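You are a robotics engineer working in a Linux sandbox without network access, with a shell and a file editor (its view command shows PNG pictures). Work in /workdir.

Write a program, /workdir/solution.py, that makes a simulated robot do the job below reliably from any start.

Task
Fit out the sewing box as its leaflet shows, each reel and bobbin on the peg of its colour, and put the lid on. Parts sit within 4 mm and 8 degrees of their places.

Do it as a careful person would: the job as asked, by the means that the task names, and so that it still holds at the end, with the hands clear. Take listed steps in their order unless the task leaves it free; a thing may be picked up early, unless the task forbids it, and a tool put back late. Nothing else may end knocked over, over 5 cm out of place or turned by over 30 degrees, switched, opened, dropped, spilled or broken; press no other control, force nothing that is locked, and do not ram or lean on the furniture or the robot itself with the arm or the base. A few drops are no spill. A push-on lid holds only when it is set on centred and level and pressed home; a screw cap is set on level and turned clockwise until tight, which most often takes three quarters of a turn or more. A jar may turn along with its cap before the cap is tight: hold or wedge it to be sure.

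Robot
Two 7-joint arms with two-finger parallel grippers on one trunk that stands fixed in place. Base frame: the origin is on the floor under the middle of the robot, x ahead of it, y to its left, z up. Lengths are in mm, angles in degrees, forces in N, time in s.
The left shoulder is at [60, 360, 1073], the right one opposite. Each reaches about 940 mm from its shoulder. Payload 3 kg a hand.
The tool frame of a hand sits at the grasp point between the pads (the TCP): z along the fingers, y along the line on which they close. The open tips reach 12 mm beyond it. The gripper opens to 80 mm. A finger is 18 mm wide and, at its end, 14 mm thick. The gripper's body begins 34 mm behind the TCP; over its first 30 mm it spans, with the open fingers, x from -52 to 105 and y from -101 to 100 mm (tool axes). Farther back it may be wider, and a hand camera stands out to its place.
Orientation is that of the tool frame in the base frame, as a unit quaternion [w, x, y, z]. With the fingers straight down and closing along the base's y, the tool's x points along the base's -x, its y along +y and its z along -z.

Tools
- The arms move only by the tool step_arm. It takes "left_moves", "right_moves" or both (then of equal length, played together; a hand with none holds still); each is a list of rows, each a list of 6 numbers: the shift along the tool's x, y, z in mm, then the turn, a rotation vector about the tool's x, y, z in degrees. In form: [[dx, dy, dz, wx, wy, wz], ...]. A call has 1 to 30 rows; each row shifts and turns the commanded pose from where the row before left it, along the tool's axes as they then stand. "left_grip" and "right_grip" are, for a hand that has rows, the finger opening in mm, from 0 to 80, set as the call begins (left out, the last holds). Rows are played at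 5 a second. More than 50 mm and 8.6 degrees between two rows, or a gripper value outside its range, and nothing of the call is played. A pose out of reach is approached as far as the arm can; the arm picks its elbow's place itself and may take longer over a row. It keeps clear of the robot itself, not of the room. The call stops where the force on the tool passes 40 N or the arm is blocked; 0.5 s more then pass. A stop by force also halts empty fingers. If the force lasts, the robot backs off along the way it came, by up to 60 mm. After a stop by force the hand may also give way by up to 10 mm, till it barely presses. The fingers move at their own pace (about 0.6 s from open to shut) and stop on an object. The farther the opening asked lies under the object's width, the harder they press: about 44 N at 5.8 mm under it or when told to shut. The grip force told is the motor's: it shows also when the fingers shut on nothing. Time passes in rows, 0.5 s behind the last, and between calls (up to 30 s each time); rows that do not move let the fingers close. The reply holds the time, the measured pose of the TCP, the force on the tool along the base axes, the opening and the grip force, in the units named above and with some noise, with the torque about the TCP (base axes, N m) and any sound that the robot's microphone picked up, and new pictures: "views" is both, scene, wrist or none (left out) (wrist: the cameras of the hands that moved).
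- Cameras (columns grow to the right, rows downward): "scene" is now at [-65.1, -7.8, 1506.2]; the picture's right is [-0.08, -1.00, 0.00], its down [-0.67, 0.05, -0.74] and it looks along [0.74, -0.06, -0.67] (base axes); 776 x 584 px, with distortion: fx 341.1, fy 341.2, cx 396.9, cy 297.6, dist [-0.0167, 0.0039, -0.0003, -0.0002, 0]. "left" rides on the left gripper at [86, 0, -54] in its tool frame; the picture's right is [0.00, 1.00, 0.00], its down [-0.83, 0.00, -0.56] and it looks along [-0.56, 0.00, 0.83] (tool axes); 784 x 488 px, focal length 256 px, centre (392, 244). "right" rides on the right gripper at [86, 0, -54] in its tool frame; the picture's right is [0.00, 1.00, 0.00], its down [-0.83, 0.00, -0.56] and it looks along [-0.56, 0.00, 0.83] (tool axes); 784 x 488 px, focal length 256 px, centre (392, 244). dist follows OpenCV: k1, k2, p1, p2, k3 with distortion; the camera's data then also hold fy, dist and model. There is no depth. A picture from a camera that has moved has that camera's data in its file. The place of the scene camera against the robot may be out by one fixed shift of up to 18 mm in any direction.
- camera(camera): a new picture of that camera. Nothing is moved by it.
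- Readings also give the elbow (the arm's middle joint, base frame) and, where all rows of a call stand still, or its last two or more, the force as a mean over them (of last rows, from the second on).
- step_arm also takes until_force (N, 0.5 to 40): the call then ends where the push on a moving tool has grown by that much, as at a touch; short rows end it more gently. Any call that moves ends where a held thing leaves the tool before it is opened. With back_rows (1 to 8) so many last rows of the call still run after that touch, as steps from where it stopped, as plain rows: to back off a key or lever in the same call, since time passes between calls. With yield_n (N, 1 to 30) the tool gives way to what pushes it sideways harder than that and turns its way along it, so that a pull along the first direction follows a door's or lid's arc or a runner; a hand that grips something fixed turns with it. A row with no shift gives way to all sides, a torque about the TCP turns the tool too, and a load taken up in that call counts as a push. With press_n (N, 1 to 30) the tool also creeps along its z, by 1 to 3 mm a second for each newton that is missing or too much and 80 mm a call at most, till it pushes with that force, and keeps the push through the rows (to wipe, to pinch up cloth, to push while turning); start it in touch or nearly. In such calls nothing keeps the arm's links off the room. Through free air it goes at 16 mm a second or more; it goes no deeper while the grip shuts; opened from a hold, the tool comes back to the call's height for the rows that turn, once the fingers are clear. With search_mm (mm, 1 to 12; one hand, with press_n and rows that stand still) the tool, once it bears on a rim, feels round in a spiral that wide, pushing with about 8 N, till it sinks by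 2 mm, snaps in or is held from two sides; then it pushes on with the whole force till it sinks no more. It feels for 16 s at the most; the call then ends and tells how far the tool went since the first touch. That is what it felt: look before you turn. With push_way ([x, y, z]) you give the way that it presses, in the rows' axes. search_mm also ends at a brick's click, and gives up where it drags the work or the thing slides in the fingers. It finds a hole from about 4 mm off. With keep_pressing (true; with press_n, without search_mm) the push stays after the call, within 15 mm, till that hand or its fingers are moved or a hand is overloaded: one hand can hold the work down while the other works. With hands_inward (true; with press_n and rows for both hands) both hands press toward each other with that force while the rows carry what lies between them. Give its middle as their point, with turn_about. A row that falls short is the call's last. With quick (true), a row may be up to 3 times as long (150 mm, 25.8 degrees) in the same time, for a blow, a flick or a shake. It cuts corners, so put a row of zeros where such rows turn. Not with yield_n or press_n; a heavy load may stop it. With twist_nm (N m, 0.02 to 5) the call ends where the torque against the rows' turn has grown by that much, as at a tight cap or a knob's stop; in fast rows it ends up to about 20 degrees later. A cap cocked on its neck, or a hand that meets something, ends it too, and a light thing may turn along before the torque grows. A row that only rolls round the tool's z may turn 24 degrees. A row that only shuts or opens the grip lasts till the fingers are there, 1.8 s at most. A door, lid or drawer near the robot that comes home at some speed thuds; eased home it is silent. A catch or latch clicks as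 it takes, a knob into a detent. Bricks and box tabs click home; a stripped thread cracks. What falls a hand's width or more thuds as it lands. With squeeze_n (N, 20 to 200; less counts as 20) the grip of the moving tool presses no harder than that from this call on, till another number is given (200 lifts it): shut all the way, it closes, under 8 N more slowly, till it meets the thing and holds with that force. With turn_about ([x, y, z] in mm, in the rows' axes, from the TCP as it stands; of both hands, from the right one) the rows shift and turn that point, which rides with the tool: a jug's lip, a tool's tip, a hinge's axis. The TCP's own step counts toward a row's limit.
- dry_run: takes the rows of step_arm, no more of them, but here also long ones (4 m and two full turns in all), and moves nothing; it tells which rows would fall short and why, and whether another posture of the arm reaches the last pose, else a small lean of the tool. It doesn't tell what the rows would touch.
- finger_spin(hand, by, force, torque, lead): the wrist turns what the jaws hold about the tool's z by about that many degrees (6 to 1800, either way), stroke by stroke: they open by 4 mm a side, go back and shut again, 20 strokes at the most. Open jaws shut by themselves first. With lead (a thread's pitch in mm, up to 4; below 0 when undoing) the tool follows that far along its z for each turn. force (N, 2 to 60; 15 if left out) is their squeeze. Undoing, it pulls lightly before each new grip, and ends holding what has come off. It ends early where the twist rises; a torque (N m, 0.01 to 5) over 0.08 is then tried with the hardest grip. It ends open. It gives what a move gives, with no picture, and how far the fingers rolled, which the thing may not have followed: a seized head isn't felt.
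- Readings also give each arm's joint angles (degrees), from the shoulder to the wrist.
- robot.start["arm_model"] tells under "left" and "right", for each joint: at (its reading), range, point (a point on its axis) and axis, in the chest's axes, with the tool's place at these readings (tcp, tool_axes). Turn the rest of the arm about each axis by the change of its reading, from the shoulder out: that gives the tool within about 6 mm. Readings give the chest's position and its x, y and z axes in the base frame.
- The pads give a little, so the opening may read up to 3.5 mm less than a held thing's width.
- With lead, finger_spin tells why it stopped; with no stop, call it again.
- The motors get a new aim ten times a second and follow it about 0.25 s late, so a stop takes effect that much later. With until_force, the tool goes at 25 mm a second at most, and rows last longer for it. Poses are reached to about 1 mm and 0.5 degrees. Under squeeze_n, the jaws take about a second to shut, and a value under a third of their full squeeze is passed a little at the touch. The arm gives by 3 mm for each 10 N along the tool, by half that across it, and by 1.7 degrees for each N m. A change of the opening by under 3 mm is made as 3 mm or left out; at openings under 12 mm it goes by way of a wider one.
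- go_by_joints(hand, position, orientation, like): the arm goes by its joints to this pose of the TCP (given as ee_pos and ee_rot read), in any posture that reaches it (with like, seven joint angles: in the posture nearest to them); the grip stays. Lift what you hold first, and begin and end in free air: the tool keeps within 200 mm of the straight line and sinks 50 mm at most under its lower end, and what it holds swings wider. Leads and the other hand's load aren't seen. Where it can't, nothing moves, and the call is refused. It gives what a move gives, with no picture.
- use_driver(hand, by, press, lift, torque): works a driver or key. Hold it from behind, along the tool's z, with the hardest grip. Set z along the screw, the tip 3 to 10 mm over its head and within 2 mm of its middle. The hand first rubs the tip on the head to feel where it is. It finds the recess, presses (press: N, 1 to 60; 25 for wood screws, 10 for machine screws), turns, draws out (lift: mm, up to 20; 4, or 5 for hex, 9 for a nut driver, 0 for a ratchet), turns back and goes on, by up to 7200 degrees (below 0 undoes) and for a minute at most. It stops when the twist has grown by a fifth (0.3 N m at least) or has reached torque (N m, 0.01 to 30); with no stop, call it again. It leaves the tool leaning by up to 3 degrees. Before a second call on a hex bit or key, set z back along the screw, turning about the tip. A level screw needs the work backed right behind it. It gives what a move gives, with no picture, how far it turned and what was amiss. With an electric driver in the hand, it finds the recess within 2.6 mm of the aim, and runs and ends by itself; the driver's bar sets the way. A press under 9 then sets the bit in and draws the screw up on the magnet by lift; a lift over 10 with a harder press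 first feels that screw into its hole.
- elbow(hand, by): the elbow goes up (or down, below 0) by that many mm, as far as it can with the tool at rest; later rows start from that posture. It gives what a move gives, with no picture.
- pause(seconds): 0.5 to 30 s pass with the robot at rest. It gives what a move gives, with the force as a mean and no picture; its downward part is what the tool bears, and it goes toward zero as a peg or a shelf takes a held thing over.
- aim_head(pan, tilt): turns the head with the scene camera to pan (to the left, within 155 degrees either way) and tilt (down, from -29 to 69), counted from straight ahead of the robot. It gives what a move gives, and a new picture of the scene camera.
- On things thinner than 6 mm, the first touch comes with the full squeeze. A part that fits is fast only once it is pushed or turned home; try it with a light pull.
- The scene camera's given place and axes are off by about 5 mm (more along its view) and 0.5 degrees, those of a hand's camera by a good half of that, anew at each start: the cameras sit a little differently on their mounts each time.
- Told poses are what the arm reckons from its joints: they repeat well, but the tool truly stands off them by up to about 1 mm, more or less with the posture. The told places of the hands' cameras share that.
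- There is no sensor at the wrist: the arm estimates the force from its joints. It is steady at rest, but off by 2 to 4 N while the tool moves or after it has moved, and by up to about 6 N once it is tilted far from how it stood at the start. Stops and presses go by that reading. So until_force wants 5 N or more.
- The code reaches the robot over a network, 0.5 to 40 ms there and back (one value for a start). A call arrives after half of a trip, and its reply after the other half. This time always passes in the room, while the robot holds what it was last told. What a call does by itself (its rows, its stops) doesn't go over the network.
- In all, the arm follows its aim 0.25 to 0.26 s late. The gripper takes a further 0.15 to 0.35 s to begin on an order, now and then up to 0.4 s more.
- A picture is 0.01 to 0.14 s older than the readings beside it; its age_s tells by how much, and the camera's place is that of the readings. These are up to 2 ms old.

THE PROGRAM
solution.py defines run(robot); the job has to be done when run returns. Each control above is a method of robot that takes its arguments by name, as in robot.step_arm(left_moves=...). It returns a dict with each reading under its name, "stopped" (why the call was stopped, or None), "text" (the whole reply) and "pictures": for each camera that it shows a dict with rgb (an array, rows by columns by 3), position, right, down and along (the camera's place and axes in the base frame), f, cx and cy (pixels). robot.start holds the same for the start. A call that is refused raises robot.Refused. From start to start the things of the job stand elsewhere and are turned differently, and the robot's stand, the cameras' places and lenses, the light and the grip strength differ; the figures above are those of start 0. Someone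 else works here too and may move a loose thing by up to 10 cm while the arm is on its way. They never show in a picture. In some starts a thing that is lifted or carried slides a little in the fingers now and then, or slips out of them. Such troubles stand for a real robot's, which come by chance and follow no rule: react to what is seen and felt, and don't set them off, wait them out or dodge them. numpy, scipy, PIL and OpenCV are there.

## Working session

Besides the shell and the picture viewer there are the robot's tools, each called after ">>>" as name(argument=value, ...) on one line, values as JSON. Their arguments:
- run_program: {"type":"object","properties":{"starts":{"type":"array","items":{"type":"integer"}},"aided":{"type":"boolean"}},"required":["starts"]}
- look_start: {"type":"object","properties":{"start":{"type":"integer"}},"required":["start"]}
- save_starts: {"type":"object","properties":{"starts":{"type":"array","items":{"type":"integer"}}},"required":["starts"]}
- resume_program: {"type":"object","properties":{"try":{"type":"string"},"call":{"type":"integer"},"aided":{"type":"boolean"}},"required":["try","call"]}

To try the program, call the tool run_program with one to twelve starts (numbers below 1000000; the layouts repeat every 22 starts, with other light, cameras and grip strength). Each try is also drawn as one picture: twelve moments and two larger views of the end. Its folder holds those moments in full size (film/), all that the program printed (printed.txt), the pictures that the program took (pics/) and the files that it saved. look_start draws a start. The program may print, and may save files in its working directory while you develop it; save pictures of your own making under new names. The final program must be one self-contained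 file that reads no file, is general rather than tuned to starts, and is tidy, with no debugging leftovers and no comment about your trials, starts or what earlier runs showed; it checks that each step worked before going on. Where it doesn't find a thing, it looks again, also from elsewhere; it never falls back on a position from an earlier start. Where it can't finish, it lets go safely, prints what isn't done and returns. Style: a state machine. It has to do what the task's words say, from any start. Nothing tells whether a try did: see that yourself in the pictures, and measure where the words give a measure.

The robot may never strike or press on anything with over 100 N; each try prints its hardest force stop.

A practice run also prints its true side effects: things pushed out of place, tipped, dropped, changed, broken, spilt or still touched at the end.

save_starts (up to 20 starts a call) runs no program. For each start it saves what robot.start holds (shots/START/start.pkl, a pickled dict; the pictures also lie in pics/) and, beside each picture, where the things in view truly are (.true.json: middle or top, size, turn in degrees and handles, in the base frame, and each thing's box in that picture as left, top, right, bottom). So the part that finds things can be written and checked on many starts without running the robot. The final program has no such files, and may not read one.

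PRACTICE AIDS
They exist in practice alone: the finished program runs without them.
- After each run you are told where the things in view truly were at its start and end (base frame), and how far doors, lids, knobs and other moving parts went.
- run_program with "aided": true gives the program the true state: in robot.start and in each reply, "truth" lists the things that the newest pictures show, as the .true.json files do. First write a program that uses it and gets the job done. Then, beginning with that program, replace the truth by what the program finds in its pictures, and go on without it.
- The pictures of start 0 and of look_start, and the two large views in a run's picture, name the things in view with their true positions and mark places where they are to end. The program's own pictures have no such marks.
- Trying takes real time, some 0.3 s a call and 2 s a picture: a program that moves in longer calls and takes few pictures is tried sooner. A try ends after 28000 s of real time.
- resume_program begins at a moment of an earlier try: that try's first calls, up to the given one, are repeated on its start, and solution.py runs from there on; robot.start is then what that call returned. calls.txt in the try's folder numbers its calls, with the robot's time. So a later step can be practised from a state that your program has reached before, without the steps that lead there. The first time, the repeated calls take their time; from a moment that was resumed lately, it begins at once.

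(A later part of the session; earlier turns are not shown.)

```bash
cd /workdir; cat src/p7_job.py
```

```text
# ---------------------------------------------------------------- the job

TABLE_GUESS = 740.0
SURVEY = ((645, 280, 965, 0), (765, 330, 925, 0), (700, 340, 925, -45), (703, 68, 925, -15))
SECOND_SURVEY = ((620, 130, 940, 30), (760, 180, 900, -10), (680, 450, 920, 15), (560, 200, 900, -20))
CLOSE_SURVEY = ((-20, 70, -25), (40, 0, 0), (-20, -70, 25))
SEARCH_ORDER = ('box', 'lid', 'rack', 'holder', 'button tin', 'tape measure', 'pincushion', 'needle case',
                *(colour + ' reel' for colour in PEGS), 'thimble', *(colour + ' bobbin' for colour in PEGS))
LOOKALIKES = ('thimble', 'yellow bobbin')
SEEN = 0.42           # the share of its outline that shows a thing to be where it is expected
FOUND = 0.56          # how well a thing has to be seen where it is not expected
FOUND_AGAIN = 0.62    # the same for a part that may lie any way
SURE = 0.8            # how well a part has to be seen to need no second look
SEATED = 3.3          # how far a part may be from its place
CENTRED = 2.1         # how far a loose part may be from it without being moved again
DRAW_LIMIT = 42.0     # how far the box may be drawn toward the robot
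WELL_IN = 13.0        # from how far in a part cannot fall out
NUDGES = ((0, 0), (1, 0), (-1, 0), (0, 1), (0, -1))
TRIES = 14


class Slipped(Exception):
    """The part has left the fingers."""


class Job:
    """The state machine: each state is a method that gives the next state.

    After the survey, each part of the leaflet goes through
        choose > approach > descend > grasp > carry > align > insert > release > check > accept
    till none is left to choose, and the job comes to its finish. The ways round are:
        draw_box                    the box stands too far off
        make_way, drag, offer       the part lies badly, or something is in its way
        put_back, lay_down          the part does not go in, or cannot be handed over
        back_off, search_again      the part has been moved, has slipped or is not seated
        search_box                  the box has been moved
        retreat                     the arm has met something
    """

    def __init__(self, robot):
        self.arms = [Arm(robot, 'left'), Arm(robot, 'right')]
        self.models = {name: Thing(name, solids) for name, solids in catalogue().items()}
        self.steps = leaflet()
        self.things, self.fitted, self.lifted, self.tries = {}, [], set(), collections.Counter()
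        self.table, self.ground = TABLE_GUESS, np.full(MAP, TABLE_GUESS + 80, np.float32)
        self.box_start = self.extent = None
        self.arm = self.part = self.plan = self.receiver = self.seat = None
        self.hold = self.sight = self.held_shape = self.offered = None
        self.levels, self.jammed, self.box_seen = [], False, True

    # ------------------------------------------------------------ what is where

    @property
    def step(self):
        return self.steps[self.part.name]

    def others(self, *things):
        names = [thing.name for thing in things]
        return [thing for name, thing in self.things.items() if name not in names]

    def assembly(self):
        return [self.things[name] for name in ('box', *self.fitted)]

    def next_step(self):
        return next((name for name in self.steps if name not in self.fitted), None)

    def due(self, part):
        """Tells whether the part can have got to its place."""
        return part.name == self.next_step() and part.name in self.lifted

    def seat_of(self, part):
        step = self.steps[part.name]
        return self.things[step.receiver].pose @ step.seat

    def aloft(self, at):
        return at[2, 3] > self.table + 150

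    def forecourt(self):
        """The spot in front of the box where things are best set down."""
        return self.box_start - (DRAW_LIMIT + 130, 0, 0)

    def map_ground(self):
        corners = np.vstack([thing.corners() for thing in self.others()])
        self.extent = corners if self.extent is None else np.vstack([self.extent, corners])
        self.ground = ground_map(self.extent, self.table)

    def room_to_draw(self):
        """How far the box can still be drawn toward the robot, and the thing that it then comes up to."""
        box, loose = self.things['box'], self.others(*self.assembly())
        left = int(DRAW_LIMIT - norm((box.place - self.box_start)[:2]))
        for distance in range(left):
            points = apply(pose(-distance - 1) @ box.pose, box.skin)
            points = points[points[:, 0] < points[:, 0].min() + 15]
            for thing in loose:
                if gap(points, [thing]) < 6:
                    return distance, thing
        return max(left, 0), None

    def plans(self, part, grip, targets):
        return plans(part, grip, targets, self.others(part), self.arms, self.ground)

    def plan_fitting(self, part, giver=None):
        """How a hand can take the part, as it stands or from the giver's hand, and fit it; or None."""
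        step, others = self.steps[part.name], self.others(part, giver) + [giver] if giver else self.others(part)
        arms = [arm for arm in self.arms if not giver or arm.side != giver.name]
        target = step.grip.twins(self.seat_of(part))
        return next(plans(part, step.grip, [target], others, arms, self.ground, step.fall), None)

    def table_targets(self, part, turn):
        """Targets on bare table in front of the box, at which the part lies turned over by this angle."""
        box = self.things['box']
        drawn = box.at(pose(self.box_start[0] - DRAW_LIMIT - box.place[0]) @ box.pose)
        spins = range(0, 360, 20) if part.round and turn % 180 == 0 else (0,)
        ways = np.array([pose(yaw=spin) @ part.rest(turn + lean, self.table)
                         for lean in part.leans(turn) for spin in spins])
        targets = []
        for headed in (pose(yaw=yaw) @ ways for yaw in (range(0, 360, 45) if len(spins) == 1 else (0,))):
            spots = free_spots(part, headed[0], self.others(part) + [drawn], self.ground, self.forecourt())
            targets += [spot @ headed for spot in itertools.islice(spots, 4)]
        return targets

    def set_asides(self, part):
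        return self.plans(part, self.steps[part.name].grip, self.table_targets(part, 0))

    def turnovers(self, part):
        """The ways for one hand to hold a flat divider up on its edge for the other, the best first."""
        end, found = min(part.size[1] / 2 - 9, 40), []
        for arm, heading, offset in itertools.product(self.arms, ALONG, (end, -end)):
            grip = edge_grip(part, -90 * np.sign(part.pose[2, 0]), (heading,), (offset,))
            plan = next(plans(part, grip, [part.pose[None]], self.others(part), [arm], self.ground), None)
            if plan:
                offer = max(arm.offers, key=lambda tool: (tool @ inverse(plan.hold))[2, 2])
                plan.goal = offer @ inverse(plan.hold)
                taking = self.plan_fitting(part.at(plan.goal), Thing(arm.side, hand_solids(22), offer))
                if taking:
                    found.append((plan.cost + taking.cost, plan))
        return [plan for _, plan in sorted(found, key=first)]

    def relays(self, part, turns):
        """Moves onto bare table, from where the part can be fitted or at least be brought to an earlier turn."""
        for k, turn in enumerate(turns):
            targets = self.table_targets(part, turn)
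            for grip in grips(part, self.steps[part.name]):
                for plan in self.plans(part, grip, targets):
                    rested = part.at(plan.rest)
                    if (self.plan_fitting(rested) if rested.upright else
                            part.name in SLOTS and self.turnovers(rested) or any(self.relays(rested, turns[:k]))):
                        yield plan

    def remedies(self, part):
        """Moves, of the part or of others, that may help where no one grip takes the part to its place."""
        step, seat, blocker = self.steps[part.name], self.seat_of(part), self.room_to_draw()[1]
        loose = [thing for thing in self.others(part, *self.assembly())
                 if thing.name in self.steps and not self.tries[thing.name, part.name]]
        if step.loose and lean_of(part.pose) < 45 and norm((part.place - seat[:3, 3])[:2]) < 25:
            turn = yaw_of(seat @ inverse(part.pose)) * (step.grip.symmetry == 360)
            goal = screw([*(seat - part.pose)[:2, 3], 0, 0, 0, turn], part.pose[:3, 3]) @ part.pose
            yield from self.plans(part, fingertips(part), [goal[None]])
        if part.name in SLOTS and not part.upright:
            yield from self.turnovers(part)
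        if part.name in SLOTS and part.upright and blocker in loose:
            yield from self.set_asides(blocker)
        yield from self.relays(part, part.turns)
        if part.upright and blocker in loose:
            yield from self.set_asides(blocker)
        for goal in roomier(part, self.others(part), self.arms, self.ground):
            yield from self.plans(part, fingertips(part), [goal[None]])
        for thing in sorted(loose, key=lambda thing: norm(thing.place - part.place)):
            if norm(thing.place - part.place) < 120 and thing.name not in SLOTS:
                yield from self.set_asides(thing)

    # ------------------------------------------------------------ moving

    def holding(self):
        return 0.6 * self.plan.grip.width - 1 < self.arm.opening < self.plan.grip.width + 4

    def mind_part(self):
        if self.hold is not None:
            self.part.pose = self.arm.pose @ inverse(self.hold)
            if not self.holding():
                raise Slipped

    def move(self, *poses, **options):
        """Tells whether nothing stopped the arm."""
        free = self.arm.follow(poses, **options)
        self.mind_part()
        return free

    def use(self, arm):
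        """Sends the arm last used home, if another is to work or if its shoulder has wound up."""
        if self.arm and (self.arm is not arm or max(abs(self.arm.joints[0]), abs(self.arm.joints[2])) > 100):
            self.travel(self.arm.home, 80)
            self.arm.swing(self.arm.home)
        self.arm = arm

    def arm_near(self, point):
        return self.arms[int(point[1] < 0)] if abs(point[1]) > 100 else self.arm

    def travel(self, goal, opening=None, land=True):
        """Goes up, over whatever stands in the way, and, if it is to land, all the way down to the goal.

        A held part is carried high enough to pass even if it sags and tips between the fingers.
        """
        arm = self.arm
        path, points = arm.path(goal), hand_skin(round(max(arm.opening, opening or 0)))
        if self.hold is None:
            heights = relief(self.others(), np.maximum(self.ground, self.table + 40), 15) + 15
        else:
            load = apply(inverse(self.hold), thinned(self.part.skin, 5))
            heights = relief(self.others(self.part), self.ground, 15) + 10 + 0.25 * float(norm(load).max())
            points = np.vstack([points, load])
        levels = ndimage.maximum_filter1d(path[:, 2, 3] + rise_needed(heights, path, points), 5)
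        levels = np.minimum(np.maximum.accumulate(levels), np.maximum.accumulate(levels[::-1])[::-1])
        path[:, 2, 3] = np.maximum(path[:, 2, 3], levels)
        if not ((path[0, 2, 3] < arm.pose[2, 3] + 1 or self.move(path[0], stride=15))
                and self.move(*path[1:], opening=opening)
                and (not land or path[-1, 2, 3] < goal[2, 3] + 1 or self.move(goal, until_force=12))):
            raise Hindered

    def take_back(self):
        """The divider that was offered is the giver's again."""
        self.arm, self.plan, self.hold, self.offered = self.offered.arm, self.offered, self.offered.hold, None
        del self.things[self.arm.side]

    def tool_at(self, x, y, z, roll=0, pitch=0):
        """The tool pose that holds the part this far from where it is to go, in the receiver's axes."""
        base, seat = (self.receiver.pose, self.seat) if self.receiver else (np.eye(4), self.plan.goal)
        return base @ screw([x, y, z, roll, pitch, 0], seat[:3, 3]) @ seat @ self.hold

    def entry(self):
        return self.step.entry if self.receiver else 8.0

    # ------------------------------------------------------------ looking

    def look(self):
        view = self.arm.look()
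        self.mind_part()
        return view

    def look_around(self, arm, viewpoints):
        self.use(arm)
        views = []
        for x, y, z, yaw in viewpoints:
            self.travel(arm.drawn_in(tool_pose((x, y * arm.sign, z), yaw * arm.sign, 0)), 80, land=False)
            views.append(self.look())
        return views

    def circle(self, thing):
        """Looks at the thing from all sides."""
        point, arm = thing.place, self.arm_near(thing.place)
        yaws = arm.sign * arm.bearing(point) - 45 + np.linspace(125, -125, 5)
        x, y, z = point[0], point[1] * arm.sign, max(self.table + 110, thing.corners()[:, 2].max() + 85)
        return self.look_around(arm, [(*apply(pose(x, y, z, yaw), (-50, 0, 0)), yaw) for yaw in yaws])

    def place(self, thing, at):
        """Takes note of where a thing is, and with a part of the box of all that is in it."""
        change = at @ inverse(thing.pose)
        for moved in self.assembly() if thing in self.assembly() else [thing]:
            moved.pose = change @ moved.pose

    def locate(self, thing, views, shift, rise=0.0):
        """Corrects where a thing is, looking wider if it matches poorly. Tells whether it is seen."""
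        drift = self.things['box'].pose[2, 3] - self.table if thing in self.assembly() else 0
        near, far = (thing.at(raised(thing.pose, -drift)) for _ in range(2))
        best = (fit(near, views, self.others(), thing.freedoms(shift, rise)), near)
        if best[0] < 0.65:
            best = max(best, (fit(far, views, self.others(), thing.freedoms(5, rise)) - 0.08, far), key=first)
        seen = best[0] > SEEN and presence(best[1], views, self.others()) > 0.4
        if seen:
            self.place(thing, best[1].pose)
        if seen and thing.name == 'box':
            self.levels.append(thing.pose[2, 3])
            self.table = np.median(self.levels)
        return seen

    def find_box(self, views):
        """Searches the views for the box with all that is in it. Tells whether it is found."""
        box = self.things['box']
        filled = box.at(box.pose)
        filled.marks = box.marks | {'walnut'}
        filled.solids = [Solid(apply(inverse(box.pose) @ thing.pose, solid.corners), solid.stuff)
                         for thing in self.assembly() for solid in thing.solids]
        score, at = search(filled, views, self.others(*self.assembly()), self.table)
        if score > FOUND:
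            self.place(box, at @ pose(yaw=180 * (abs(yaw_of(inverse(at) @ box.pose)) > 90)))
        return score > FOUND

    def locate_box(self, thing, views):
        """Locates the box or the rack in it, however far the box has been moved. Tells whether it is seen."""
< truncated lines 292-418 >
...pright for thing in self.others())
        if 'thimble' not in self.fitted and all_upright and self.tries['draw'] < 5 and self.room_to_draw()[0] >= 6:
            return self.draw_box
        self.tries[name] += 1
        if self.tries[name] > TRIES:
            return self.give_up(f'the {name} would not go in')
        self.part, self.receiver = self.things[name], self.things[self.steps[name].receiver]
        self.plan = self.plan_fitting(self.part) if self.part.upright or name in SLOTS else None
        return self.approach if self.plan else self.make_way

    def make_way(self):
        """No one grip takes the part to its place: first moves it, or what is in its way."""
        wanted = self.part
        self.plan = next(self.remedies(wanted), None)
        if not self.plan:
            return self.give_up(f'no grip takes the {wanted.name} to its place')
        self.part, self.receiver = self.plan.part, None
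        self.tries[self.part.name, wanted.name] += 1
        return self.approach

    def draw_box(self):
        """Hooks the fingers behind the front wall and draws the box closer, so that the hands reach all of it."""
        self.tries['draw'] += 1
        box, distance, points = self.things['box'], self.room_to_draw()[0], hand_skin(30)
        hooks = np.array([tool_pose((-45, 0, LIP_TOP + 5), yaw, tilt)
                          for yaw in (0, 180) for tilt in range(-20, 21, 5)])
        costs = np.abs(angles_of(hooks)[1]) / 5
        for things, shift in ((self.others(), 0), (self.others(*self.assembly()), distance + 10)):
            reliefs = {margin: relief(things, self.ground, margin) for margin in MARGINS}
            costs = costs + rate_poses(pose(-shift) @ box.pose @ hooks, self.arms, reliefs, points)[0]
        if np.isinf(costs.min()):
            return self.choose
        arm, k = np.unravel_index(costs.argmin(), costs.shape)
        fingers = apply(hooks[k], points)
        play = fingers[fingers[:, 2] < LIP_TOP, 0].min() + INSIDE[0]
        self.use(self.arms[arm])
        self.travel(raised(box.pose @ hooks[k], 70), 30)
        view = self.look()
        if not self.locate(box, [view], 2, 1):
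            self.locate_box(box, [view])
        elif self.move(box.pose @ hooks[k], until_force=8):
            start = self.arm.pose
            self.move(pose(-distance - play) @ start, stride=4, until_force=20)
            for thing in self.assembly():
                thing.pose = pose(min(self.arm.pose[0, 3] - start[0, 3] + play, 0)) @ thing.pose
            self.move(pose(4) @ self.arm.pose)
        self.move(raised(self.arm.pose, 80))
        self.locate(box, [self.look()], 3, 1)
        return self.choose

    def approach(self):
        """Comes down on the part, and looks twice on the way."""
        part, hold = self.part, self.plan.hold
        part.pose = self.plan.start
        self.use(self.plan.arm)
        self.travel(raised(part.pose @ hold, 80), self.plan.opening)
        views = [self.look()]
        if not self.locate(part, views, 3):
            return self.back_off
        above = np.clip(part.corners()[:, 2].max() + 16 - (part.pose @ hold)[2, 3], 10, 35)
        if not self.move(raised(part.pose @ hold, above), until_force=10):
            return self.back_off
        views.append(self.look())
        if presence(part, views[1:], self.others()) < 0.4 or not self.locate(part, views, 1, 1):
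            return self.back_off
        self.move(raised(part.pose @ hold, above - 3))
        return self.descend

    def descend(self):
        """Goes the last of the way to the part by feel."""
        goal = self.part.pose @ self.plan.hold
        self.move(goal, stride=3, until_force=8)
        if norm(self.arm.pose[:3, 3] - goal[:3, 3]) > 3:
            return self.back_off
        return self.grasp if self.plan.grip.width else self.drag

    def drag(self):
        """Presses on the part and draws it along."""
        arm, part, goal = self.arm, self.part, self.plan.goal
        self.move(raised(arm.pose, -25), stride=1, until_force=5)
        end = goal @ inverse(self.plan.start) @ arm.aim
        self.move(*[arm.aim] * 6, end, stride=max(norm((end - arm.aim)[:3, 3]) / 20, 1.5), press_n=5)
        arm.aim = arm.pose.copy()
        self.move(raised(arm.pose, 20), stride=4)
        self.move(raised(arm.pose, 60), opening=80)
        part.pose = goal
        return self.check

    def back_off(self):
        """The hand is empty: lifts it clear."""
        self.hold = None
        self.arm.shunned.append(self.plan.start @ self.plan.hold)
        self.move(raised(self.arm.pose, 60), stride=10)
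        return self.lay_down if self.offered else self.search_again

    def grasp(self):
        """Shuts the fingers, makes sure that they hold the part, and looks how it lies in them."""
        part, arm = self.part, self.arm
        arm.grip(0, squeeze_n=20 if self.step.soft else 200)
        if not self.holding():
            arm.grip(self.plan.opening)
            return self.back_off
        if self.offered:
            giver = self.offered.arm
            giver.grip(40)
            giver.follow([giver.pose @ pose(z=-110)], stride=15)
            self.offered = None
            del self.things[giver.side]
            giver.withdraw()
        view, across = self.look(), arm.pose[:3, 1]
        part.pose = pose(*across * (across @ (arm.pose[:3, 3] - (part.pose @ self.plan.hold)[:3, 3]))) @ part.pose
        self.held_shape = part.squashed((arm.opening + 1) / self.plan.grip.width) if self.step.soft else part
        fit(self.held_shape, [view], self.others(), [(*0.4 * across, 0, 0, 0), *part.freedoms(0.3)], 1, arm.pose[:3, 3])
        self.plan.start = part.pose = self.held_shape.pose
        self.hold, self.sight = inverse(part.pose) @ arm.pose, self.sight_in_hand(view, part.pose)
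        self.lifted.add(part.name)
        self.seat = inverse(self.receiver.pose) @ self.plan.goal if self.receiver else None
        return self.offer if self.aloft(self.plan.goal) else self.carry

    def offer(self):
        """Holds a divider that lay flat up on its edge, for the other hand to take."""
        arm, part = self.arm, self.part
        self.move(raised(arm.pose, 15), stride=4)
        self.travel(arm.home)
        there = arm.reach_out(self.plan.goal @ self.plan.hold)
        self.mind_part()
        self.things[arm.side] = arm.hand(arm.side)
        self.offered, self.plan = self.plan, self.plan_fitting(part, self.things[arm.side]) if there else None
        self.hold, self.receiver = None, self.things['box']
        if not self.plan:
            return self.lay_down
        self.arm, part.pose = self.plan.arm, self.plan.start
        self.travel(raised(part.pose @ self.plan.hold, 30), self.plan.opening)
        return self.descend

    def lay_down(self):
        """The other hand could not take the divider: it goes back to where it lay."""
        self.use(self.offered.arm)
        self.arm.withdraw()
        self.take_back()
        self.arm.shunned.append(self.plan.start @ self.plan.hold)
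        return self.put_back

    def carry(self):
        """Lifts the part and takes it to well over its place."""
        self.move(raised(self.arm.pose, 15), stride=4)
        self.travel(self.tool_at(0, 0, self.entry() + 40))
        self.tries['insert'] = 0
        return self.align

    def align(self):
        """Looks from two heights, and brings the part just over its place."""
        self.move(self.tool_at(0, 0, self.entry() + 40), stride=10, until_force=10)
        views = [self.look()]
        self.follow_slide(views[0])
        if self.receiver and not self.locate_box(self.receiver, views):
            return self.put_back
        if norm((self.tool_at(0, 0, 0) - self.arm.pose)[:2, 3]) > 15:
            return self.carry
        self.move(self.tool_at(0, 0, self.entry() + 8), stride=10, until_force=10)
        views.append(self.look())
        self.follow_slide(views[1])
        if self.receiver and not self.step.press:
            self.locate(self.receiver, views, 0.7, 1)
        return self.insert

    def insert(self):
        """Lowers the part by feel. Where it catches, aims again, each time a little to another side.

        A part that jams when it is well in is let go, to settle: pulling it out might lift the box.
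        """
        arm, entry, fall = self.arm, self.entry(), self.plan.fall
        nudge = pose(*apply(pose(yaw=angles_of(arm.pose)[0]), (*NUDGES[self.tries['insert']], 0)))
        lead = self.receiver and self.step.lead or ((0, 0, entry + 3), (0, 0, max(entry - 10, fall)))
        way = [nudge @ self.tool_at(*mark) for mark in (*lead, (0, 0, fall))]
        if self.move(way[0], until_force=10) and self.move(*way[1:-1], stride=1.3, until_force=8):
            self.move(way[-1], stride=2.5, until_force=8)
        self.tries['insert'] += 1
        shortfall = arm.pose[2, 3] - way[-1][2, 3]
        self.jammed = shortfall > 3
        if shortfall < max(2.4 + 0.4 * self.tries['insert'], entry - fall - WELL_IN):
            return self.release
        if not self.receiver and self.tries['insert'] > 2:
            return self.release
        self.move(raised(arm.pose, max(way[0][2, 3] - arm.pose[2, 3], 0) + 5), stride=3)
        return self.align if self.tries['insert'] < len(NUDGES) else self.put_back

    def put_back(self):
        """The part will not go in as it is held: takes it back to where it stood, or to the table, for a new grip."""
        part, plan = self.part, self.plan
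        self.arm.shunned.append(plan.goal @ plan.hold)
        if self.aloft(plan.start):
            rest = pose(yaw=yaw_of(plan.goal)) @ part.rest(0, self.table)
            plan.start = next(free_spots(part, rest, self.others(part), self.ground, self.forecourt())) @ rest
        self.receiver, plan.goal, plan.fall = None, plan.start, 0.0
        return self.carry

    def release(self):
        """Presses the part home if it needs that, lets go and rises."""
        arm = self.arm
        if self.receiver and self.step.press:
            self.move(raised(arm.pose, -9), stride=1.2, until_force=self.step.press)
            self.move(raised(arm.pose, 0.5))
        self.part.pose = self.tool_at(0, 0, 0) @ inverse(self.hold)
        self.hold = None
        arm.grip(self.plan.opening)
        self.move(raised(arm.pose, 30), stride=5)
        self.move(raised(arm.pose, 45), opening=80)
        return self.check

    def check(self):
        """Looks whether the part is where it was meant to go."""
        if self.jammed or self.plan.grip is not self.step.grip:
            return self.search_again
        views = [self.look()]
        if norm(self.part.place - self.part.at(self.seat_of(self.part)).place) < 20:
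            return self.accept if self.sits(self.part, views) else self.search_again
        return self.choose if self.locate(self.part, views, 2) else self.search_again

    def accept(self):
        """The part is seen at its place: the step is done."""
        self.part.pose = self.seat_of(self.part)
        self.fitted.append(self.part.name)
        self.tries['retreat'] = 0
        for arm in self.arms:
            arm.shunned.clear()
        return self.choose

    def search_again(self):
        """The part is not where it was thought to be: looks around there, then all over the table."""
        part, arm = self.part, self.arm_near(self.part.place)
        x, y = np.clip(part.place[0], 600, 750), part.place[1] * arm.sign
        for arms, viewpoints in (([arm], [(x + dx, y + dy, 900, yaw) for dx, dy, yaw in CLOSE_SURVEY]),
                                 (self.arms, SURVEY), (self.arms, SECOND_SURVEY)):
            views = [view for arm in arms for view in self.look_around(arm, viewpoints)]
            self.review_neighbours(part, views)
            if self.due(part) and self.sits(part, nearest_views(views, self.seat_of(part)[:3, 3])):
                return self.accept
            score, at = self.find_again(part, views)
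            if score > SEEN and (score < SURE or not part.at(at).upright or part.name in (*SLOTS, 'tape measure')):
                views = self.circle(part.at(at))
                score, at = max((score - 0.1, at), self.find_again(part.at(at), views), key=first)
            if score > FOUND_AGAIN:
                self.enter(part.name, at, views)
                self.map_ground()
                return self.choose
        return self.give_up(f'not found: {part.name}')

    def search_box(self):
        """The box was not where it was thought to be: looks all over the table."""
        for viewpoints in (SURVEY, SECOND_SURVEY):
            views = [view for arm in self.arms for view in self.look_around(arm, viewpoints)]
            box = self.things['box']
            if self.locate_box(box, nearest_views(views, box.place)) or self.find_box(views):
                self.box_seen = True
                self.map_ground()
                return self.choose
        return self.give_up('not found: box')

    def retreat(self):
        """Something unforeseen has stopped the arm: lifts the hand clear, and begins the step anew."""
        self.tries['retreat'] += 1
        if self.tries['retreat'] > 4 or self.extent is None:
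            return self.give_up('the arm is hindered')
        with contextlib.suppress(Hindered):
            self.move(raised(self.arm.pose, 50), stride=10)
        if self.offered:
            return self.lay_down
        if self.hold is None and self.plan:
            self.arm.shunned.append(self.plan.start @ self.plan.hold)
        return self.choose if self.hold is None else self.put_back

    def give_up(self, reason):
        print(f'Stopped, {reason}. Not done: {", ".join(name for name in self.steps if name not in self.fitted)}.')
        return self.finish

    def finish(self):
        """Sets down whatever is still held, and takes the hand away."""
        if self.offered:
            self.take_back()
        arm = self.arm
        if self.hold is not None:
            self.hold = None
            with contextlib.suppress(Hindered):
                self.move(raised(arm.pose, self.table + 12 - arm.pose[2, 3]), stride=5, until_force=6)
            arm.grip(self.plan.opening)
            self.move(raised(arm.pose, 60), stride=10)
        self.travel(arm.home, 80)

    def advance(self, state):
        """Runs a state and gives the next one, which is a recovery if the state is cut short."""
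        try:
            return state()
        except Slipped:
            return self.back_off
        except (Hindered, self.arms[0].robot.Refused):
            return None if state == self.finish else self.retreat
        except Exception as error:
            return None if state == self.finish else self.give_up(f'{state.__name__} failed with {error!r}')


def run(robot):
    job = Job(robot)
    state = job.survey
    while state:
        state = job.advance(state)
```

```bash
cd /workdir; sed -n 288,422p src/p7_job.py
```

```text
        return score > FOUND

    def locate_box(self, thing, views):
        """Locates the box or the rack in it, however far the box has been moved. Tells whether it is seen."""
        self.box_seen = (self.locate(thing, views, 2, 1) or presence(thing, views, self.others()) > 0.6
                         or self.find_box(views))
        return self.box_seen

    def sits(self, part, views):
        """Tells whether the part is seen at its place. The lid hides the box, but is only down if it is on."""
        step = self.steps[part.name]
        if not step.press:
            self.locate(self.things[step.receiver], views, 1, 1)
        seated, near, far = (part.at(self.seat_of(part)) for _ in range(3))
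        freedoms = seated.freedoms(1.5, 1.5, min(120 / part.size.max(), 2))
        support, trial = fit(near, views, self.others(), freedoms), near
        if len(views) > 1:
            support, trial = max((support, near), (fit(far, views, self.others(), 3 * freedoms) - 0.08, far), key=first)
        if support < 0.35 or presence(trial, views, self.others()) < 0.58:
            return False
        if step.press:
            return trial.pose[2, 3] < self.table + step.seat[2, 3] + 1.9
        if step.loose and self.tries[part.name] < 3 and norm((trial.place - seated.place)[:2]) > CENTRED:
            return False
        return norm(trial.place - seated.place) < SEATED and lean_of(trial.pose) < 6

    def enter(self, name, at, views):
        """Takes note of a thing that has been found."""
        known = self.things.get(name)
        thing = self.things[name] = self.models[name].at(at)
        if name == 'box':
            fit(thing, nearest_views(views, thing.place), [], thing.freedoms(2, 4))
            self.table = thing.pose[2, 3]
        elif name == 'lid' and abs(yaw_of(at)) > 90:
            thing.pose = at @ pose(yaw=180)
        elif name == 'tape measure' and thing.upright:
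            thing.pose = at @ pose(yaw=yaw_of(inverse(at) @ known.pose) if known else 0)
            thing.pose = thing.pose @ pose(yaw=tab_heading(thing, nearest_views(views, thing.place, 5)))
        elif name == 'holder':
            thing.solids = holder_solids(False)
            for divider, x in SLOTS.items():
                self.things[divider] = self.models[divider].at(at @ pose(x, 0, SLOT_FLOOR))

    def find_all(self, views, least=FOUND):
        """Searches the views for all things, standing on the table. Gives the names of those that are not found."""
        self.things = {}
        for name in SEARCH_ORDER:
            score, at = search(self.models[name], views, self.others(), self.table)
            if score > least:
                self.enter(name, at, views)
        return [name for name in SEARCH_ORDER if name not in self.things]

    def tell_apart(self, views):
        """Swaps the two things that look alike if they fit better in each other's places."""
        pair = [self.things[name] for name in LOOKALIKES]
        ways = [[thing.at(other.pose) for thing, other in zip(pair, pair[::order])] for order in (1, -1)]
        best = max(ways, key=lambda way: sum(settle(thing, views, self.others(*pair)) for thing in way))
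        self.things.update(zip(LOOKALIKES, best))

    def find_again(self, part, views):
        """Searches the views for a part, lying any way and anywhere. Gives how well it is seen, and its pose."""
        others = self.others(part)
        best = (0.0, part.pose) if part.name in SLOTS else search(part, views, others, self.table)
        return best if best[0] > SURE else max(best, hunt(part, views, others, self.table), key=first)

    def review_neighbours(self, part, views):
        """Corrects where the things around a lost part are, since it may have struck them."""
        for thing in self.others(part, *self.assembly()[1:]):
            if norm(thing.place - part.place) < 130 and not self.locate(thing, nearest_views(views, thing.place), 2):
                score, at = self.find_again(thing, views) if thing.name in self.steps else (0, None)
                if score > SURE:
                    self.enter(thing.name, at, views)

    def sight_in_hand(self, view, start, scale=1.0):
        """Fits the held part to the view, beginning at this pose. Gives the share of its outline that is seen,
        and its pose in the tool frame."""
        tool, across, trial = self.arm.pose, self.arm.pose[:3, 1], self.held_shape.at(start)
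        along, spin = np.cross(across, (0, 0, 1)), 0.0 if trial.round and trial.upright else 0.5
        freedoms = np.array([(0, 0, 1.5, 0, 0, 0), (*0.4 * along, 0, 0, 0), (*0.3 * across, 0, 0, 0),
                             (0, 0, 0, *1.5 * across), (0, 0, 0, *0.4 * along), (0, 0, 0, 0, 0, spin)])
        return fit(trial, [view], self.others(), scale * freedoms, 1.5, tool[:3, 3]), inverse(tool) @ trial.pose

    def follow_slide(self, view):
        """Takes note of how the part has moved between the fingers, if it clearly has."""
        tool, (support, before), shape = self.arm.pose, self.sight, self.held_shape
        unmoved = self.sight_in_hand(view, tool @ before, 0.05)[0]
        if unmoved >= 0.85 * support:
            return
        swing = min(1500 / norm(self.part.corners() - tool[:3, 3]).max(), 20)
        sights = [self.sight_in_hand(view, screw([0, 0, -sink, *angle * tool[:3, 1]], tool[:3, 3]) @ tool @ before)
                  for sink in range(0, 17, 4) for angle in np.linspace(-swing, swing, 7)]
        least = max(unmoved + 0.15, 0.6 * support, max(map(first, sights)) - 0.06)
        rival = shape.at(tool @ before)
        moved, sight = max(((presence(shape.at(tool @ sight[1]), [view], self.others(), [rival]), sight)
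                            for sight in sights if sight[0] > least), key=first, default=(0, None))
        if moved > 0.6:
            self.hold, self.sight = self.hold @ before @ inverse(sight[1]), sight
            self.mind_part()

    # ------------------------------------------------------------ states

    def survey(self):
        """Finds all things of the job, with a second round of looks if any is missing."""
        for arm in self.arms:
            self.arm = arm
            arm.swing(arm.home)
            self.travel(arm.home, 80)
        self.arm, views = None, []
        for arm in self.arms:
            views += self.look_around(arm, SURVEY)
            arm.calibrate(views[-len(SURVEY):])
        missing = self.find_all(views)
        if missing:
            for arm in self.arms[::-1]:
                views += self.look_around(arm, SECOND_SURVEY)
            missing = self.find_all(views) and self.find_all(views, SEEN)
        if missing:
            return self.give_up(f'not found: {", ".join(missing)}')
        self.tell_apart(views)
        self.box_start = self.things['box'].place
        self.map_ground()
        return self.choose

    def choose(self):
        """Takes up the next step of the leaflet, and picks a hand and a grip for it."""
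        name = self.next_step()
        if name is None:
            return self.finish
        if not self.box_seen:
            return self.search_box
        all_upright = all(thing.upright for thing in self.others())
        if 'thimble' not in self.fitted and all_upright and self.tries['draw'] < 5 and self.room_to_draw()[0] >= 6:
            return self.draw_box
        self.tries[name] += 1
        if self.tries[name] > TRIES:
```

```bash
cd /workdir; cat src/p2_models.py; cat src/p5_arm.py
```

```text
# ---------------------------------------------------------------- what the things look like

# Colours against the white of the table.
STUFF = {
    'table': (0.85, 0.85, 0.85), 'label': (0.92, 0.92, 0.9), 'finger': (0.65, 0.65, 0.66), 'pad': (0.21, 0.21, 0.21),
    'walnut': (0.39, 0.27, 0.18), 'beech': (0.76, 0.63, 0.47), 'felt': (0.33, 0.41, 0.41), 'rail': (0.3, 0.23, 0.18),
    'glass': (0.45, 0.44, 0.41), 'hole': (0.17, 0.13, 0.1), 'socket': (0.3, 0.24, 0.17), 'brass': (0.64, 0.5, 0.2),
    'red': (0.62, 0.21, 0.21), 'yellow': (0.78, 0.65, 0.2), 'green': (0.23, 0.44, 0.29), 'blue': (0.22, 0.33, 0.59),
    'purple': (0.42, 0.28, 0.54), 'orange': (0.75, 0.4, 0.19), 'teal': (0.19, 0.43, 0.44), 'pink': (0.85, 0.5, 0.66),
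}
PEGS = {'red': 64.0, 'yellow': 32.0, 'green': -32.0, 'blue': -64.0}
FLOOR, WALL_TOP, LIP_TOP, BOARD, SOCKET = 8.0, 30.0, 35.0, 14.0, 10.0
SLOTS, SLOT_FLOOR = {'long divider': 34.0, 'first short divider': 0.0, 'second short divider': -34.0}, 4.0
INSIDE = (64.0, 113.2)
CROSS_X, GROOVE_Y, RACK_X, POST_Y = 13.6, 38.2, 44.0, 96.0


def box_solids():
    ribs = [block((CROSS_X + k * 3.1, CROSS_X + k * 6.4), (s * 109, s * 113), (FLOOR, 28), 'beech')
            for s in (1, -1) for k in (1, -1)]
    ribs += [block((-64, -60), (s * GROOVE_Y + k * 3.1, s * GROOVE_Y + k * 6.4), (FLOOR, 28), 'beech')
             for s in (1, -1) for k in (1, -1)]
    return (frame((72, 121.5), INSIDE, (0, WALL_TOP), 'walnut')
            + frame((67.3, 116.4), (63.7, 112.7), (WALL_TOP, LIP_TOP), 'beech')
            + [block((-64, 64), (-113.2, 113.2), (0, FLOOR), 'felt')] + ribs)


def lid_solids():
    return frame((72, 121.5), (67, 116.4), (0, 54), 'walnut') + [
        block((-67, 67), (-116.4, 116.4), (51, 54.05), 'glass'),
        turned([(10, 54), (6, 64)], 'walnut'), turned([(11.5, 64.5), (11.5, 75), (9.5, 77.5)], 'walnut')]


def divider_solids(half, notches, notched, whole):
    def piece(ys, zs):
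        return Solid(np.array([(x, np.clip(y, bevel - half, half - bevel), np.clip(z, 1 - bevel, 21 + bevel))
                               for x, y, z, bevel in itertools.product((-2.5, 2.5), ys, zs, (0, 1))]), 'beech')
    ends = [-half, *[n + s * 3.1 for n in notches for s in (-1, 1)], half]
    return [piece((-half, half), whole)] + [piece(ends[i:i + 2], notched) for i in range(0, len(ends), 2)]


def holder_solids(filled):
    solids = [block((x + s * 2.7, x + s * 10.7), (-38, 38), (2, 11), 'rail') for x in SLOTS.values() for s in (1, -1)]
    if filled:
        solids += [block((x - 2.5, x + 2.5), (-half, half), (SLOT_FLOOR, SLOT_FLOOR + 22), 'beech')
                   for x, half in zip(SLOTS.values(), (112.5, 44, 44))]
    return solids


def rack_solids():
    solids = [block((-18.8, 18.8), (-111.8, 111.8), (1, BOARD), 'beech'),
              drum(8.5, BOARD, BOARD + 0.1, 'socket', y=-POST_Y),
              drum(9.4, BOARD, 27, 'beech', y=POST_Y), drum(6, 27, 41, 'beech', y=POST_Y),
              drum(4.6, BOARD, 44, 'walnut'), turned([(7.8, 44), (7.8, 57.5), (5.8, 60)], 'walnut')]
    for colour, y in PEGS.items():
        solids += [drum(14.6, BOARD, BOARD + 0.2, colour, y=y), turned([(3, BOARD), (3, 63), (1.8, 66)], 'beech', y=y)]
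    return solids


def reel_solids(colour):
    return [turned([(11.5, 0), (12.2, 1), (11.9, 2.5)], 'beech'), drum(11.4, 2.5, 33.5, colour),
            turned([(11.9, 33.5), (12.2, 35), (11.5, 36)], 'beech'),
            drum(10.5, -0.05, 36.05, colour), drum(5, -0.1, 36.1, 'beech'), drum(3.6, -0.15, 36.15, 'hole')]


def bobbin_solids(colour):
    return [drum(10, 0, 1.3, colour), drum(9.1, 1.3, 10.7, colour), drum(10, 10.7, 12, colour),
            drum(3.4, -0.1, 12.1, 'hole')]


@functools.cache
def hand_solids(opening):
    """The fingers, the body, the camera and the wrist in the tool frame."""
    solids = []
    for s in (1, -1):
        def prism(stuff, *levels):
            return Solid(np.array([(0.6 + k * half, s * (opening / 2 + y), z)
                                   for half, ys, z in levels for y in ys for k in (1, -1)]), stuff)
        solids += [prism('pad', (10.1, (0.2, 8.2), -5.8), (7.0, (-0.5, 10.0), 10.2)),
                   prism('finger', (10.1, (8.2, 13.2), -5.8), (7.0, (10.0, 14.8), 10.2)),
                   prism('finger', (10.1, (8.2, 13.7), -5.8), (10.9, (17.9, 24.5), -23.6)),
                   prism('finger', (10.9, (11.5, 24.5), -23.6), (9.5, (11.5, 25.0), -42)),
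                   block((-9, 9), (s * opening / 2, s * (opening / 2 + 14.5)), (-6, 12), 'body')]
    body = [(s * x, y, z) for s in (1, -1) for y in (-102, 102) for x, z in ((21, -34), (31, -60), (31, -105))]
    camera = [(x, y, z) for y in (-14, 14) for x, z in ((72, -60), (90, -49), (111, -71), (93, -85), (30, -105))]
    return solids + [Solid(np.array(body, float), 'body'), Solid(np.array(camera, float), 'body'),
                     block((-52, -28), (-16, 16), (-84, -44), 'body'), drum(46, -220, -105, 'body')]


def catalogue():
    shapes = {
        'box': box_solids(), 'lid': lid_solids(), 'rack': rack_solids(), 'holder': holder_solids(True),
        'long divider': divider_solids(112.5, (-GROOVE_Y, GROOVE_Y), (11, 22), (0, 11)),
        'first short divider': divider_solids(44, (-33.5,), (0, 11.5), (11.5, 22)),
        'second short divider': divider_solids(44, (-33.5,), (0, 11.5), (11.5, 22)),
        'needle case': [drum(7.3, 0, 33.4, 'purple'), drum(8, 33.4, 37.3, 'brass'),
                        turned([(7.8, 37.3), (7.9, 50), (6.8, 53), (3.9, 55), (1, 55.7)], 'purple')],
        'thimble': [drum(9.5, 0, 2, 'brass'), turned([(9, 2), (8.6, 14), (7.8, 19), (6.4, 22)], 'brass'),
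                    drum(6.5, -0.1, 0, 'hole')],
        'pincushion': [drum(26.5, 0, 9.5, 'beech'),
                       turned([(25.5, 9.5), (26, 17), (24.8, 26), (20.5, 32), (6, 35.5)], 'orange')],
        'tape measure': [turned([(24, 0), (25.6, 2), (25.6, 18), (24, 20)], 'teal'), drum(16, 20, 20.1, 'label'),
                         block((-28, -25), (-4, 4), (6, 14), 'finger')],
        'button tin': [drum(25.5, 0, 16, 'pink'), turned([(27, 16), (27, 25.5), (25.5, 27)], 'pink')],
    }
    for colour in PEGS:
        shapes[colour + ' reel'], shapes[colour + ' bobbin'] = reel_solids(colour), bobbin_solids(colour)
    return shapes


class Thing:
    """Solids at a pose. The turns about its y axis are those at which it can lie on a level surface."""

    def __init__(self, name, solids, at=None):
        self.name, self.solids, self.pose = name, solids, at
        self.round = name.split()[-1] not in ('box', 'lid', 'rack', 'holder', 'divider')
        self.sided, self.reversible = name in ('rack', 'holder'), name.endswith(('reel', 'bobbin'))
        self.turns = (0, 90, 180) if self.round else {'rack': (0, 104, -104), 'lid': (0,)}.get(name, (0, 90, -90, 180))
        telling = {solid.stuff for solid in solids} - {'beech', 'label', 'hole', 'socket', 'finger', 'rail', 'glass'}
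        self.marks = telling - {'walnut', 'brass'} or telling or {'beech'}
        corners = np.vstack([solid.corners for solid in solids])
        self.size, self.centre = np.ptp(corners, axis=0), (corners.min(0) + corners.max(0)) / 2
        self.girths = np.array([np.delete(self.size, axis).max() for axis in range(3)])

    def at(self, T):
        twin = copy.copy(self)
        twin.pose = T
        return twin

    @property
    def place(self):
        return apply(self.pose, self.centre)

    @property
    def upright(self):
        return lean_of(self.pose) < 12

    def skin(self):
        return thinned(np.vstack([solid.skin() for solid in self.solids]), 2.5)

    def corners(self):
        return apply(self.pose, np.vstack([solid.corners for solid in self.solids]))

    def squashed(self, share):
        """The thing as it looks when pinched along its y axis to this share of its width."""
        scale = (share ** -0.2, share, 1)
        return Thing(self.name, [Solid(solid.corners * scale, solid.stuff) for solid in self.solids], self.pose)

    def rest(self, turn, level):
        """The pose, centred over the origin, in which the thing lies on this level once turned about its y axis."""
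        turned_over = self.at(screw([0, 0, 0, 0, turn, 0]))
        return pose(*-turned_over.place[:2], level - turned_over.corners()[:, 2].min()) @ turned_over.pose

    def leans(self, turn):
        """Further turns about its y axis, 0 first, from which it falls back to this one."""
        length, _, height = np.ptp(self.at(self.rest(turn, 0)).corners(), axis=0)
        return max(np.degrees(np.arctan2(length, height)) - 12, 0) * np.array([0, -0.4, 0.4, -0.7, 0.7, -1, 1])

    def flipped(self, axis):
        """The pose after half a turn about one of its own axes."""
        return self.pose @ screw([0, 0, 0, *180 * np.eye(3)[axis]], self.centre)

    def squared(self):
        """A pose in which it is all the same, but has its y axis level if it is round, and is up if it can be."""
        at = self.flipped(1) if self.reversible and self.pose[2, 2] < 0 else self.pose
        return at @ pose(yaw=np.degrees(np.arctan2(-at[2, 1], -at[2, 0]))) if self.round and at[2, 2] < 0.99 else at

    def levelled(self):
        """The pose once it is tipped onto the nearest of the sides that it can rest on."""
        at = self.squared()
        side = max((self.rest(turn, 0)[2, :3] for turn in self.turns), key=at[2, :3].dot)
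        tip = Rotation.align_vectors([0, 0, 1], at[:3, :3] @ side)[0].as_rotvec(degrees=True)
        return screw([0, 0, 0, *tip], self.place) @ at

    def leeway(self, level):
        """How far it can be from a rough pose, as rows of shift and turn. If level, it cannot tip."""
        axes = self.pose[:3, :3].T
        turns = np.eye(3)[2:] * 200 / self.size.max() if level else axes * 200 / self.girths[:, None]
        return np.block([[axes * (2 + self.size[:, None] / 40), 0 * axes], [0 * turns, np.clip(turns, -8, 8)]])

    def freedoms(self, shift, rise=0.0, lean=0.0):
        """How the thing can be out of place, as rows of shift and turn."""
        spin = 0.0 if self.round and abs(self.pose[2, 2]) > 0.97 else min(shift * 60 / self.size.max(), 8)
        rows = np.diag([shift, shift, rise, lean, lean, spin])
        return rows[rows.any(1)]


# ---------------------------------------------------------------- the arms

DOWN = np.diag([-1.0, 1.0, -1.0, 1.0])
STILL = [0.0] * 6
REACH = 716.0
POSTURE = [0.0, 15.0, 0.0, 120.0, 0.0, 55.0, 0.0]


def tool_pose(point, yaw, tilt):
    """The fingers point down and lean by the tilt toward the heading yaw; a positive tilt lowers the camera."""
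    return pose(*point, yaw) @ screw([0, 0, 0, 0, -tilt, 0]) @ DOWN


def angles_of(tools):
    """The yaw and the tilt of tool poses."""
    across, way = tools[..., :3, 1], tools[..., :3, 2]
    return (np.degrees(np.arctan2(-across[..., 0], across[..., 1])),
            np.degrees(np.arctan2(way[..., 0] * across[..., 1] - way[..., 1] * across[..., 0], -way[..., 2])))


def raised(T, height):
    return pose(z=height) @ T


def camera_pose(picture):
    T = np.eye(4)
    T[:3, :3] = Rotation.from_matrix(np.array([picture['right'], picture['down'], picture['along']]).T).as_matrix()
    T[:3, 3] = picture['position']
    return T


class Hindered(Exception):
    """Something has stopped the arm on its way."""


class Arm:
    """An arm with its camera. In the offering poses its fingers lie level, one over the other."""

    def __init__(self, robot, side):
        self.robot, self.side, self.sign = robot, side, 1 if side == 'left' else -1
        self.shoulder = np.array([60.0, 360.0 * self.sign, 1073.0])
        self.home = tool_pose((650, 430 * self.sign, 1020), 0, 0)
        level = pose(620, 0, 1000, -57 * self.sign) @ screw([0, 0, 0, 0, 90, 0])
        self.offers = [level @ pose(yaw=roll) for roll in (90, -90)]
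        self.read(robot.start)
        self.aim, self.shunned, self.white = self.pose.copy(), [], None
        self.mount = self.told_mount = inverse(self.pose) @ camera_pose(robot.start['pictures'][side])

    def read(self, reply):
        self.pose = pose(*reply[self.side + '_ee_pos'])
        self.pose[:3, :3] = Rotation.from_quat(np.roll(reply[self.side + '_ee_rot'], -1)).as_matrix()
        self.opening, self.joints = reply[self.side + '_opening'], reply[self.side + '_joint angles']
        self.stopped, self.short = reply.get('stopped'), 'out of reach' in reply['text']

    def stretch(self, tools):
        """How far from the shoulder the wrist has to go."""
        way = tools[..., :3, 2]
        wrist = tools[..., :3, 3] - 207 * way - self.shoulder
        along = (wrist * way).sum(-1)
        return np.hypot(along, np.sqrt(norm(wrist) ** 2 - along ** 2) - 88)

    def bearing(self, points):
        offset = points - self.shoulder
        return np.degrees(np.arctan2(offset[..., 1], offset[..., 0]))

    def twist(self, tools):
        """How far the last joint has to stand from the middle of its range."""
        return wrap(angles_of(tools)[0] - self.bearing(tools[..., :3, 3]) + 45 * self.sign)

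    def strain(self, tools):
        """The cost of coming down to these poses: infinite where the arm cannot, high near those that have failed."""
        stretch = np.maximum(self.stretch(tools), self.stretch(raised(tools, 110)))
        twist, tilt = np.abs(self.twist(tools)), angles_of(tools)[1]
        costs = np.maximum(stretch - 695, 0) ** 2 / 70 + twist / 200 + ((tilt + 8) / 31) ** 2 + 30 * abs(tools[:, 2, 1])
        for tool in self.shunned:
            costs += 8 * np.exp(-(((tools - tool) * (2, 2, 2, 0.03)) ** 2).sum((1, 2)))
        return np.where((stretch < REACH) & (twist < 145 - 2.5 * np.maximum(abs(tilt + 7.5) - 37.5, 0)), costs, np.inf)

    def drawn_in(self, tool, stretch=REACH - 8):
        """The pose moved toward the shoulder as far as it takes to need no more than this stretch."""
        while self.stretch(tool) > stretch:
            tool = pose(*0.005 * (self.shoulder - tool[:3, 3])[:2]) @ tool
        return tool

    def path(self, goal):
        """Poses from here to the goal that stay within reach and turn the wrist the way it can go."""
        ends = np.array([self.pose, goal])
        points, tilts, twists = ends[:, :3, 3], angles_of(ends)[1], self.twist(ends)
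        count = int(max(norm(points[1] - points[0]) / 20, np.ptp(tilts) / 5, np.ptp(twists) / 5)) + 1
        poses = []
        for share in np.arange(1, count) / count:
            point, tilt, twist = (a + share * (b - a) for a, b in (points, tilts, twists))
            tool = tool_pose(point, twist + self.bearing(point) - 45 * self.sign, tilt)
            poses.append(self.drawn_in(tool, max(REACH - 8, *self.stretch(ends))))
        return np.array([self.pose, *poses, goal])

    def step(self, rows, opening=None, **options):
        options[self.side + '_moves'] = rows
        if opening is not None:
            options[self.side + '_grip'] = float(np.clip(opening, 0, 80))
        reply = self.robot.step_arm(**options)
        self.read(reply)
        for row in rows:
            self.aim = self.aim @ screw(row)
        miss = inverse(self.aim) @ self.pose
        trust = 1.0 if self.stopped or self.short else 0.25
        self.aim = self.aim @ screw(trust * np.r_[miss[:3, 3], rotation_of(miss)])
        return reply

    def follow(self, poses, stride=25.0, **options):
        """Goes through the poses in straight lines. Tells whether nothing stopped the arm."""
        rows, at = [], self.aim
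        for goal in poses:
            turn, shift = rotation_of(inverse(at) @ goal), goal[:3, 3] - at[:3, 3]
            count = int(max(norm(shift) / stride, norm(turn) / 7)) + 1
            for k in range(count):
                axes = (at @ screw([0, 0, 0, *(turn * k / count)]))[:3, :3]
                rows.append((np.r_[shift @ axes, turn] / count).tolist())
            at = goal
        rows.append(STILL)
        for k in range(0, len(rows), 30):
            self.step(rows[k:k + 30], **options)
            if self.stopped:
                return False
        if self.short and norm(self.pose[:3, 3] - at[:3, 3]) > 3:
            raise Hindered
        return True

    def swing(self, goal):
        """Goes by the joints to the goal, in a posture far from their limits. Tells whether it got there."""
        orientation = np.roll(Rotation.from_matrix(goal[:3, :3]).as_quat(), 1)
        with contextlib.suppress(self.robot.Refused):
            self.read(self.robot.go_by_joints(hand=self.side, position=goal[:3, 3].tolist(),
                                              orientation=orientation.tolist(), like=POSTURE))
            self.aim = self.pose.copy()
        return norm(self.pose[:3, 3] - goal[:3, 3]) < 5

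    def roll_over(self):
        """Rolls the wrist by half a turn, the way that it has room to."""
        quarter = pose(yaw=90 * self.sign * np.sign(self.joints[6] + 45.01))
        return self.follow([self.pose @ quarter, self.pose @ quarter @ quarter])

    def reach_out(self, offer):
        """Goes from home to an offering pose, if need be by way of the other one. Tells whether it got there."""
        self.swing(self.home)
        return self.swing(offer) or self.swing(offer @ pose(yaw=180)) and self.roll_over()

    def withdraw(self):
        """Goes home from an offering pose."""
        if not (self.swing(self.home) or self.roll_over() and self.swing(self.home)):
            raise Hindered

    def hand(self, name='hand'):
        return Thing(name, hand_solids(round(self.opening)), self.pose.copy())

    def grip(self, opening, **options):
        self.step([STILL] * 6, opening, **options)

    def look(self):
        picture = self.step([STILL], views='wrist')['pictures'][self.side]
        self.pose[:3, :3] = camera_pose(picture)[:3, :3] @ self.told_mount[:3, :3].T
        view = View(picture, self.pose @ self.mount, self.hand(), self.white)
        self.white = view.white if self.white is None else self.white
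        return view

    def calibrate(self, views):
        """Finds how the camera sits on the hand from the open fingers in its views, and corrects these."""
        hand = Thing('hand', hand_solids(80), pose(z=5000))
        copies = [copy.copy(view) for view in views]
        for view in copies:
            view.camera, view.hand = hand.pose @ self.mount, hand
        if fit(hand, copies, [], np.diag([3, 3, 3, 0.2, 0.2, 0.2]), 1.5, copies[0].camera[:3, 3]) > 0.3:
            self.mount = inverse(hand.pose) @ copies[0].camera
        for view in views:
            view.camera = view.hand.pose @ self.mount
```

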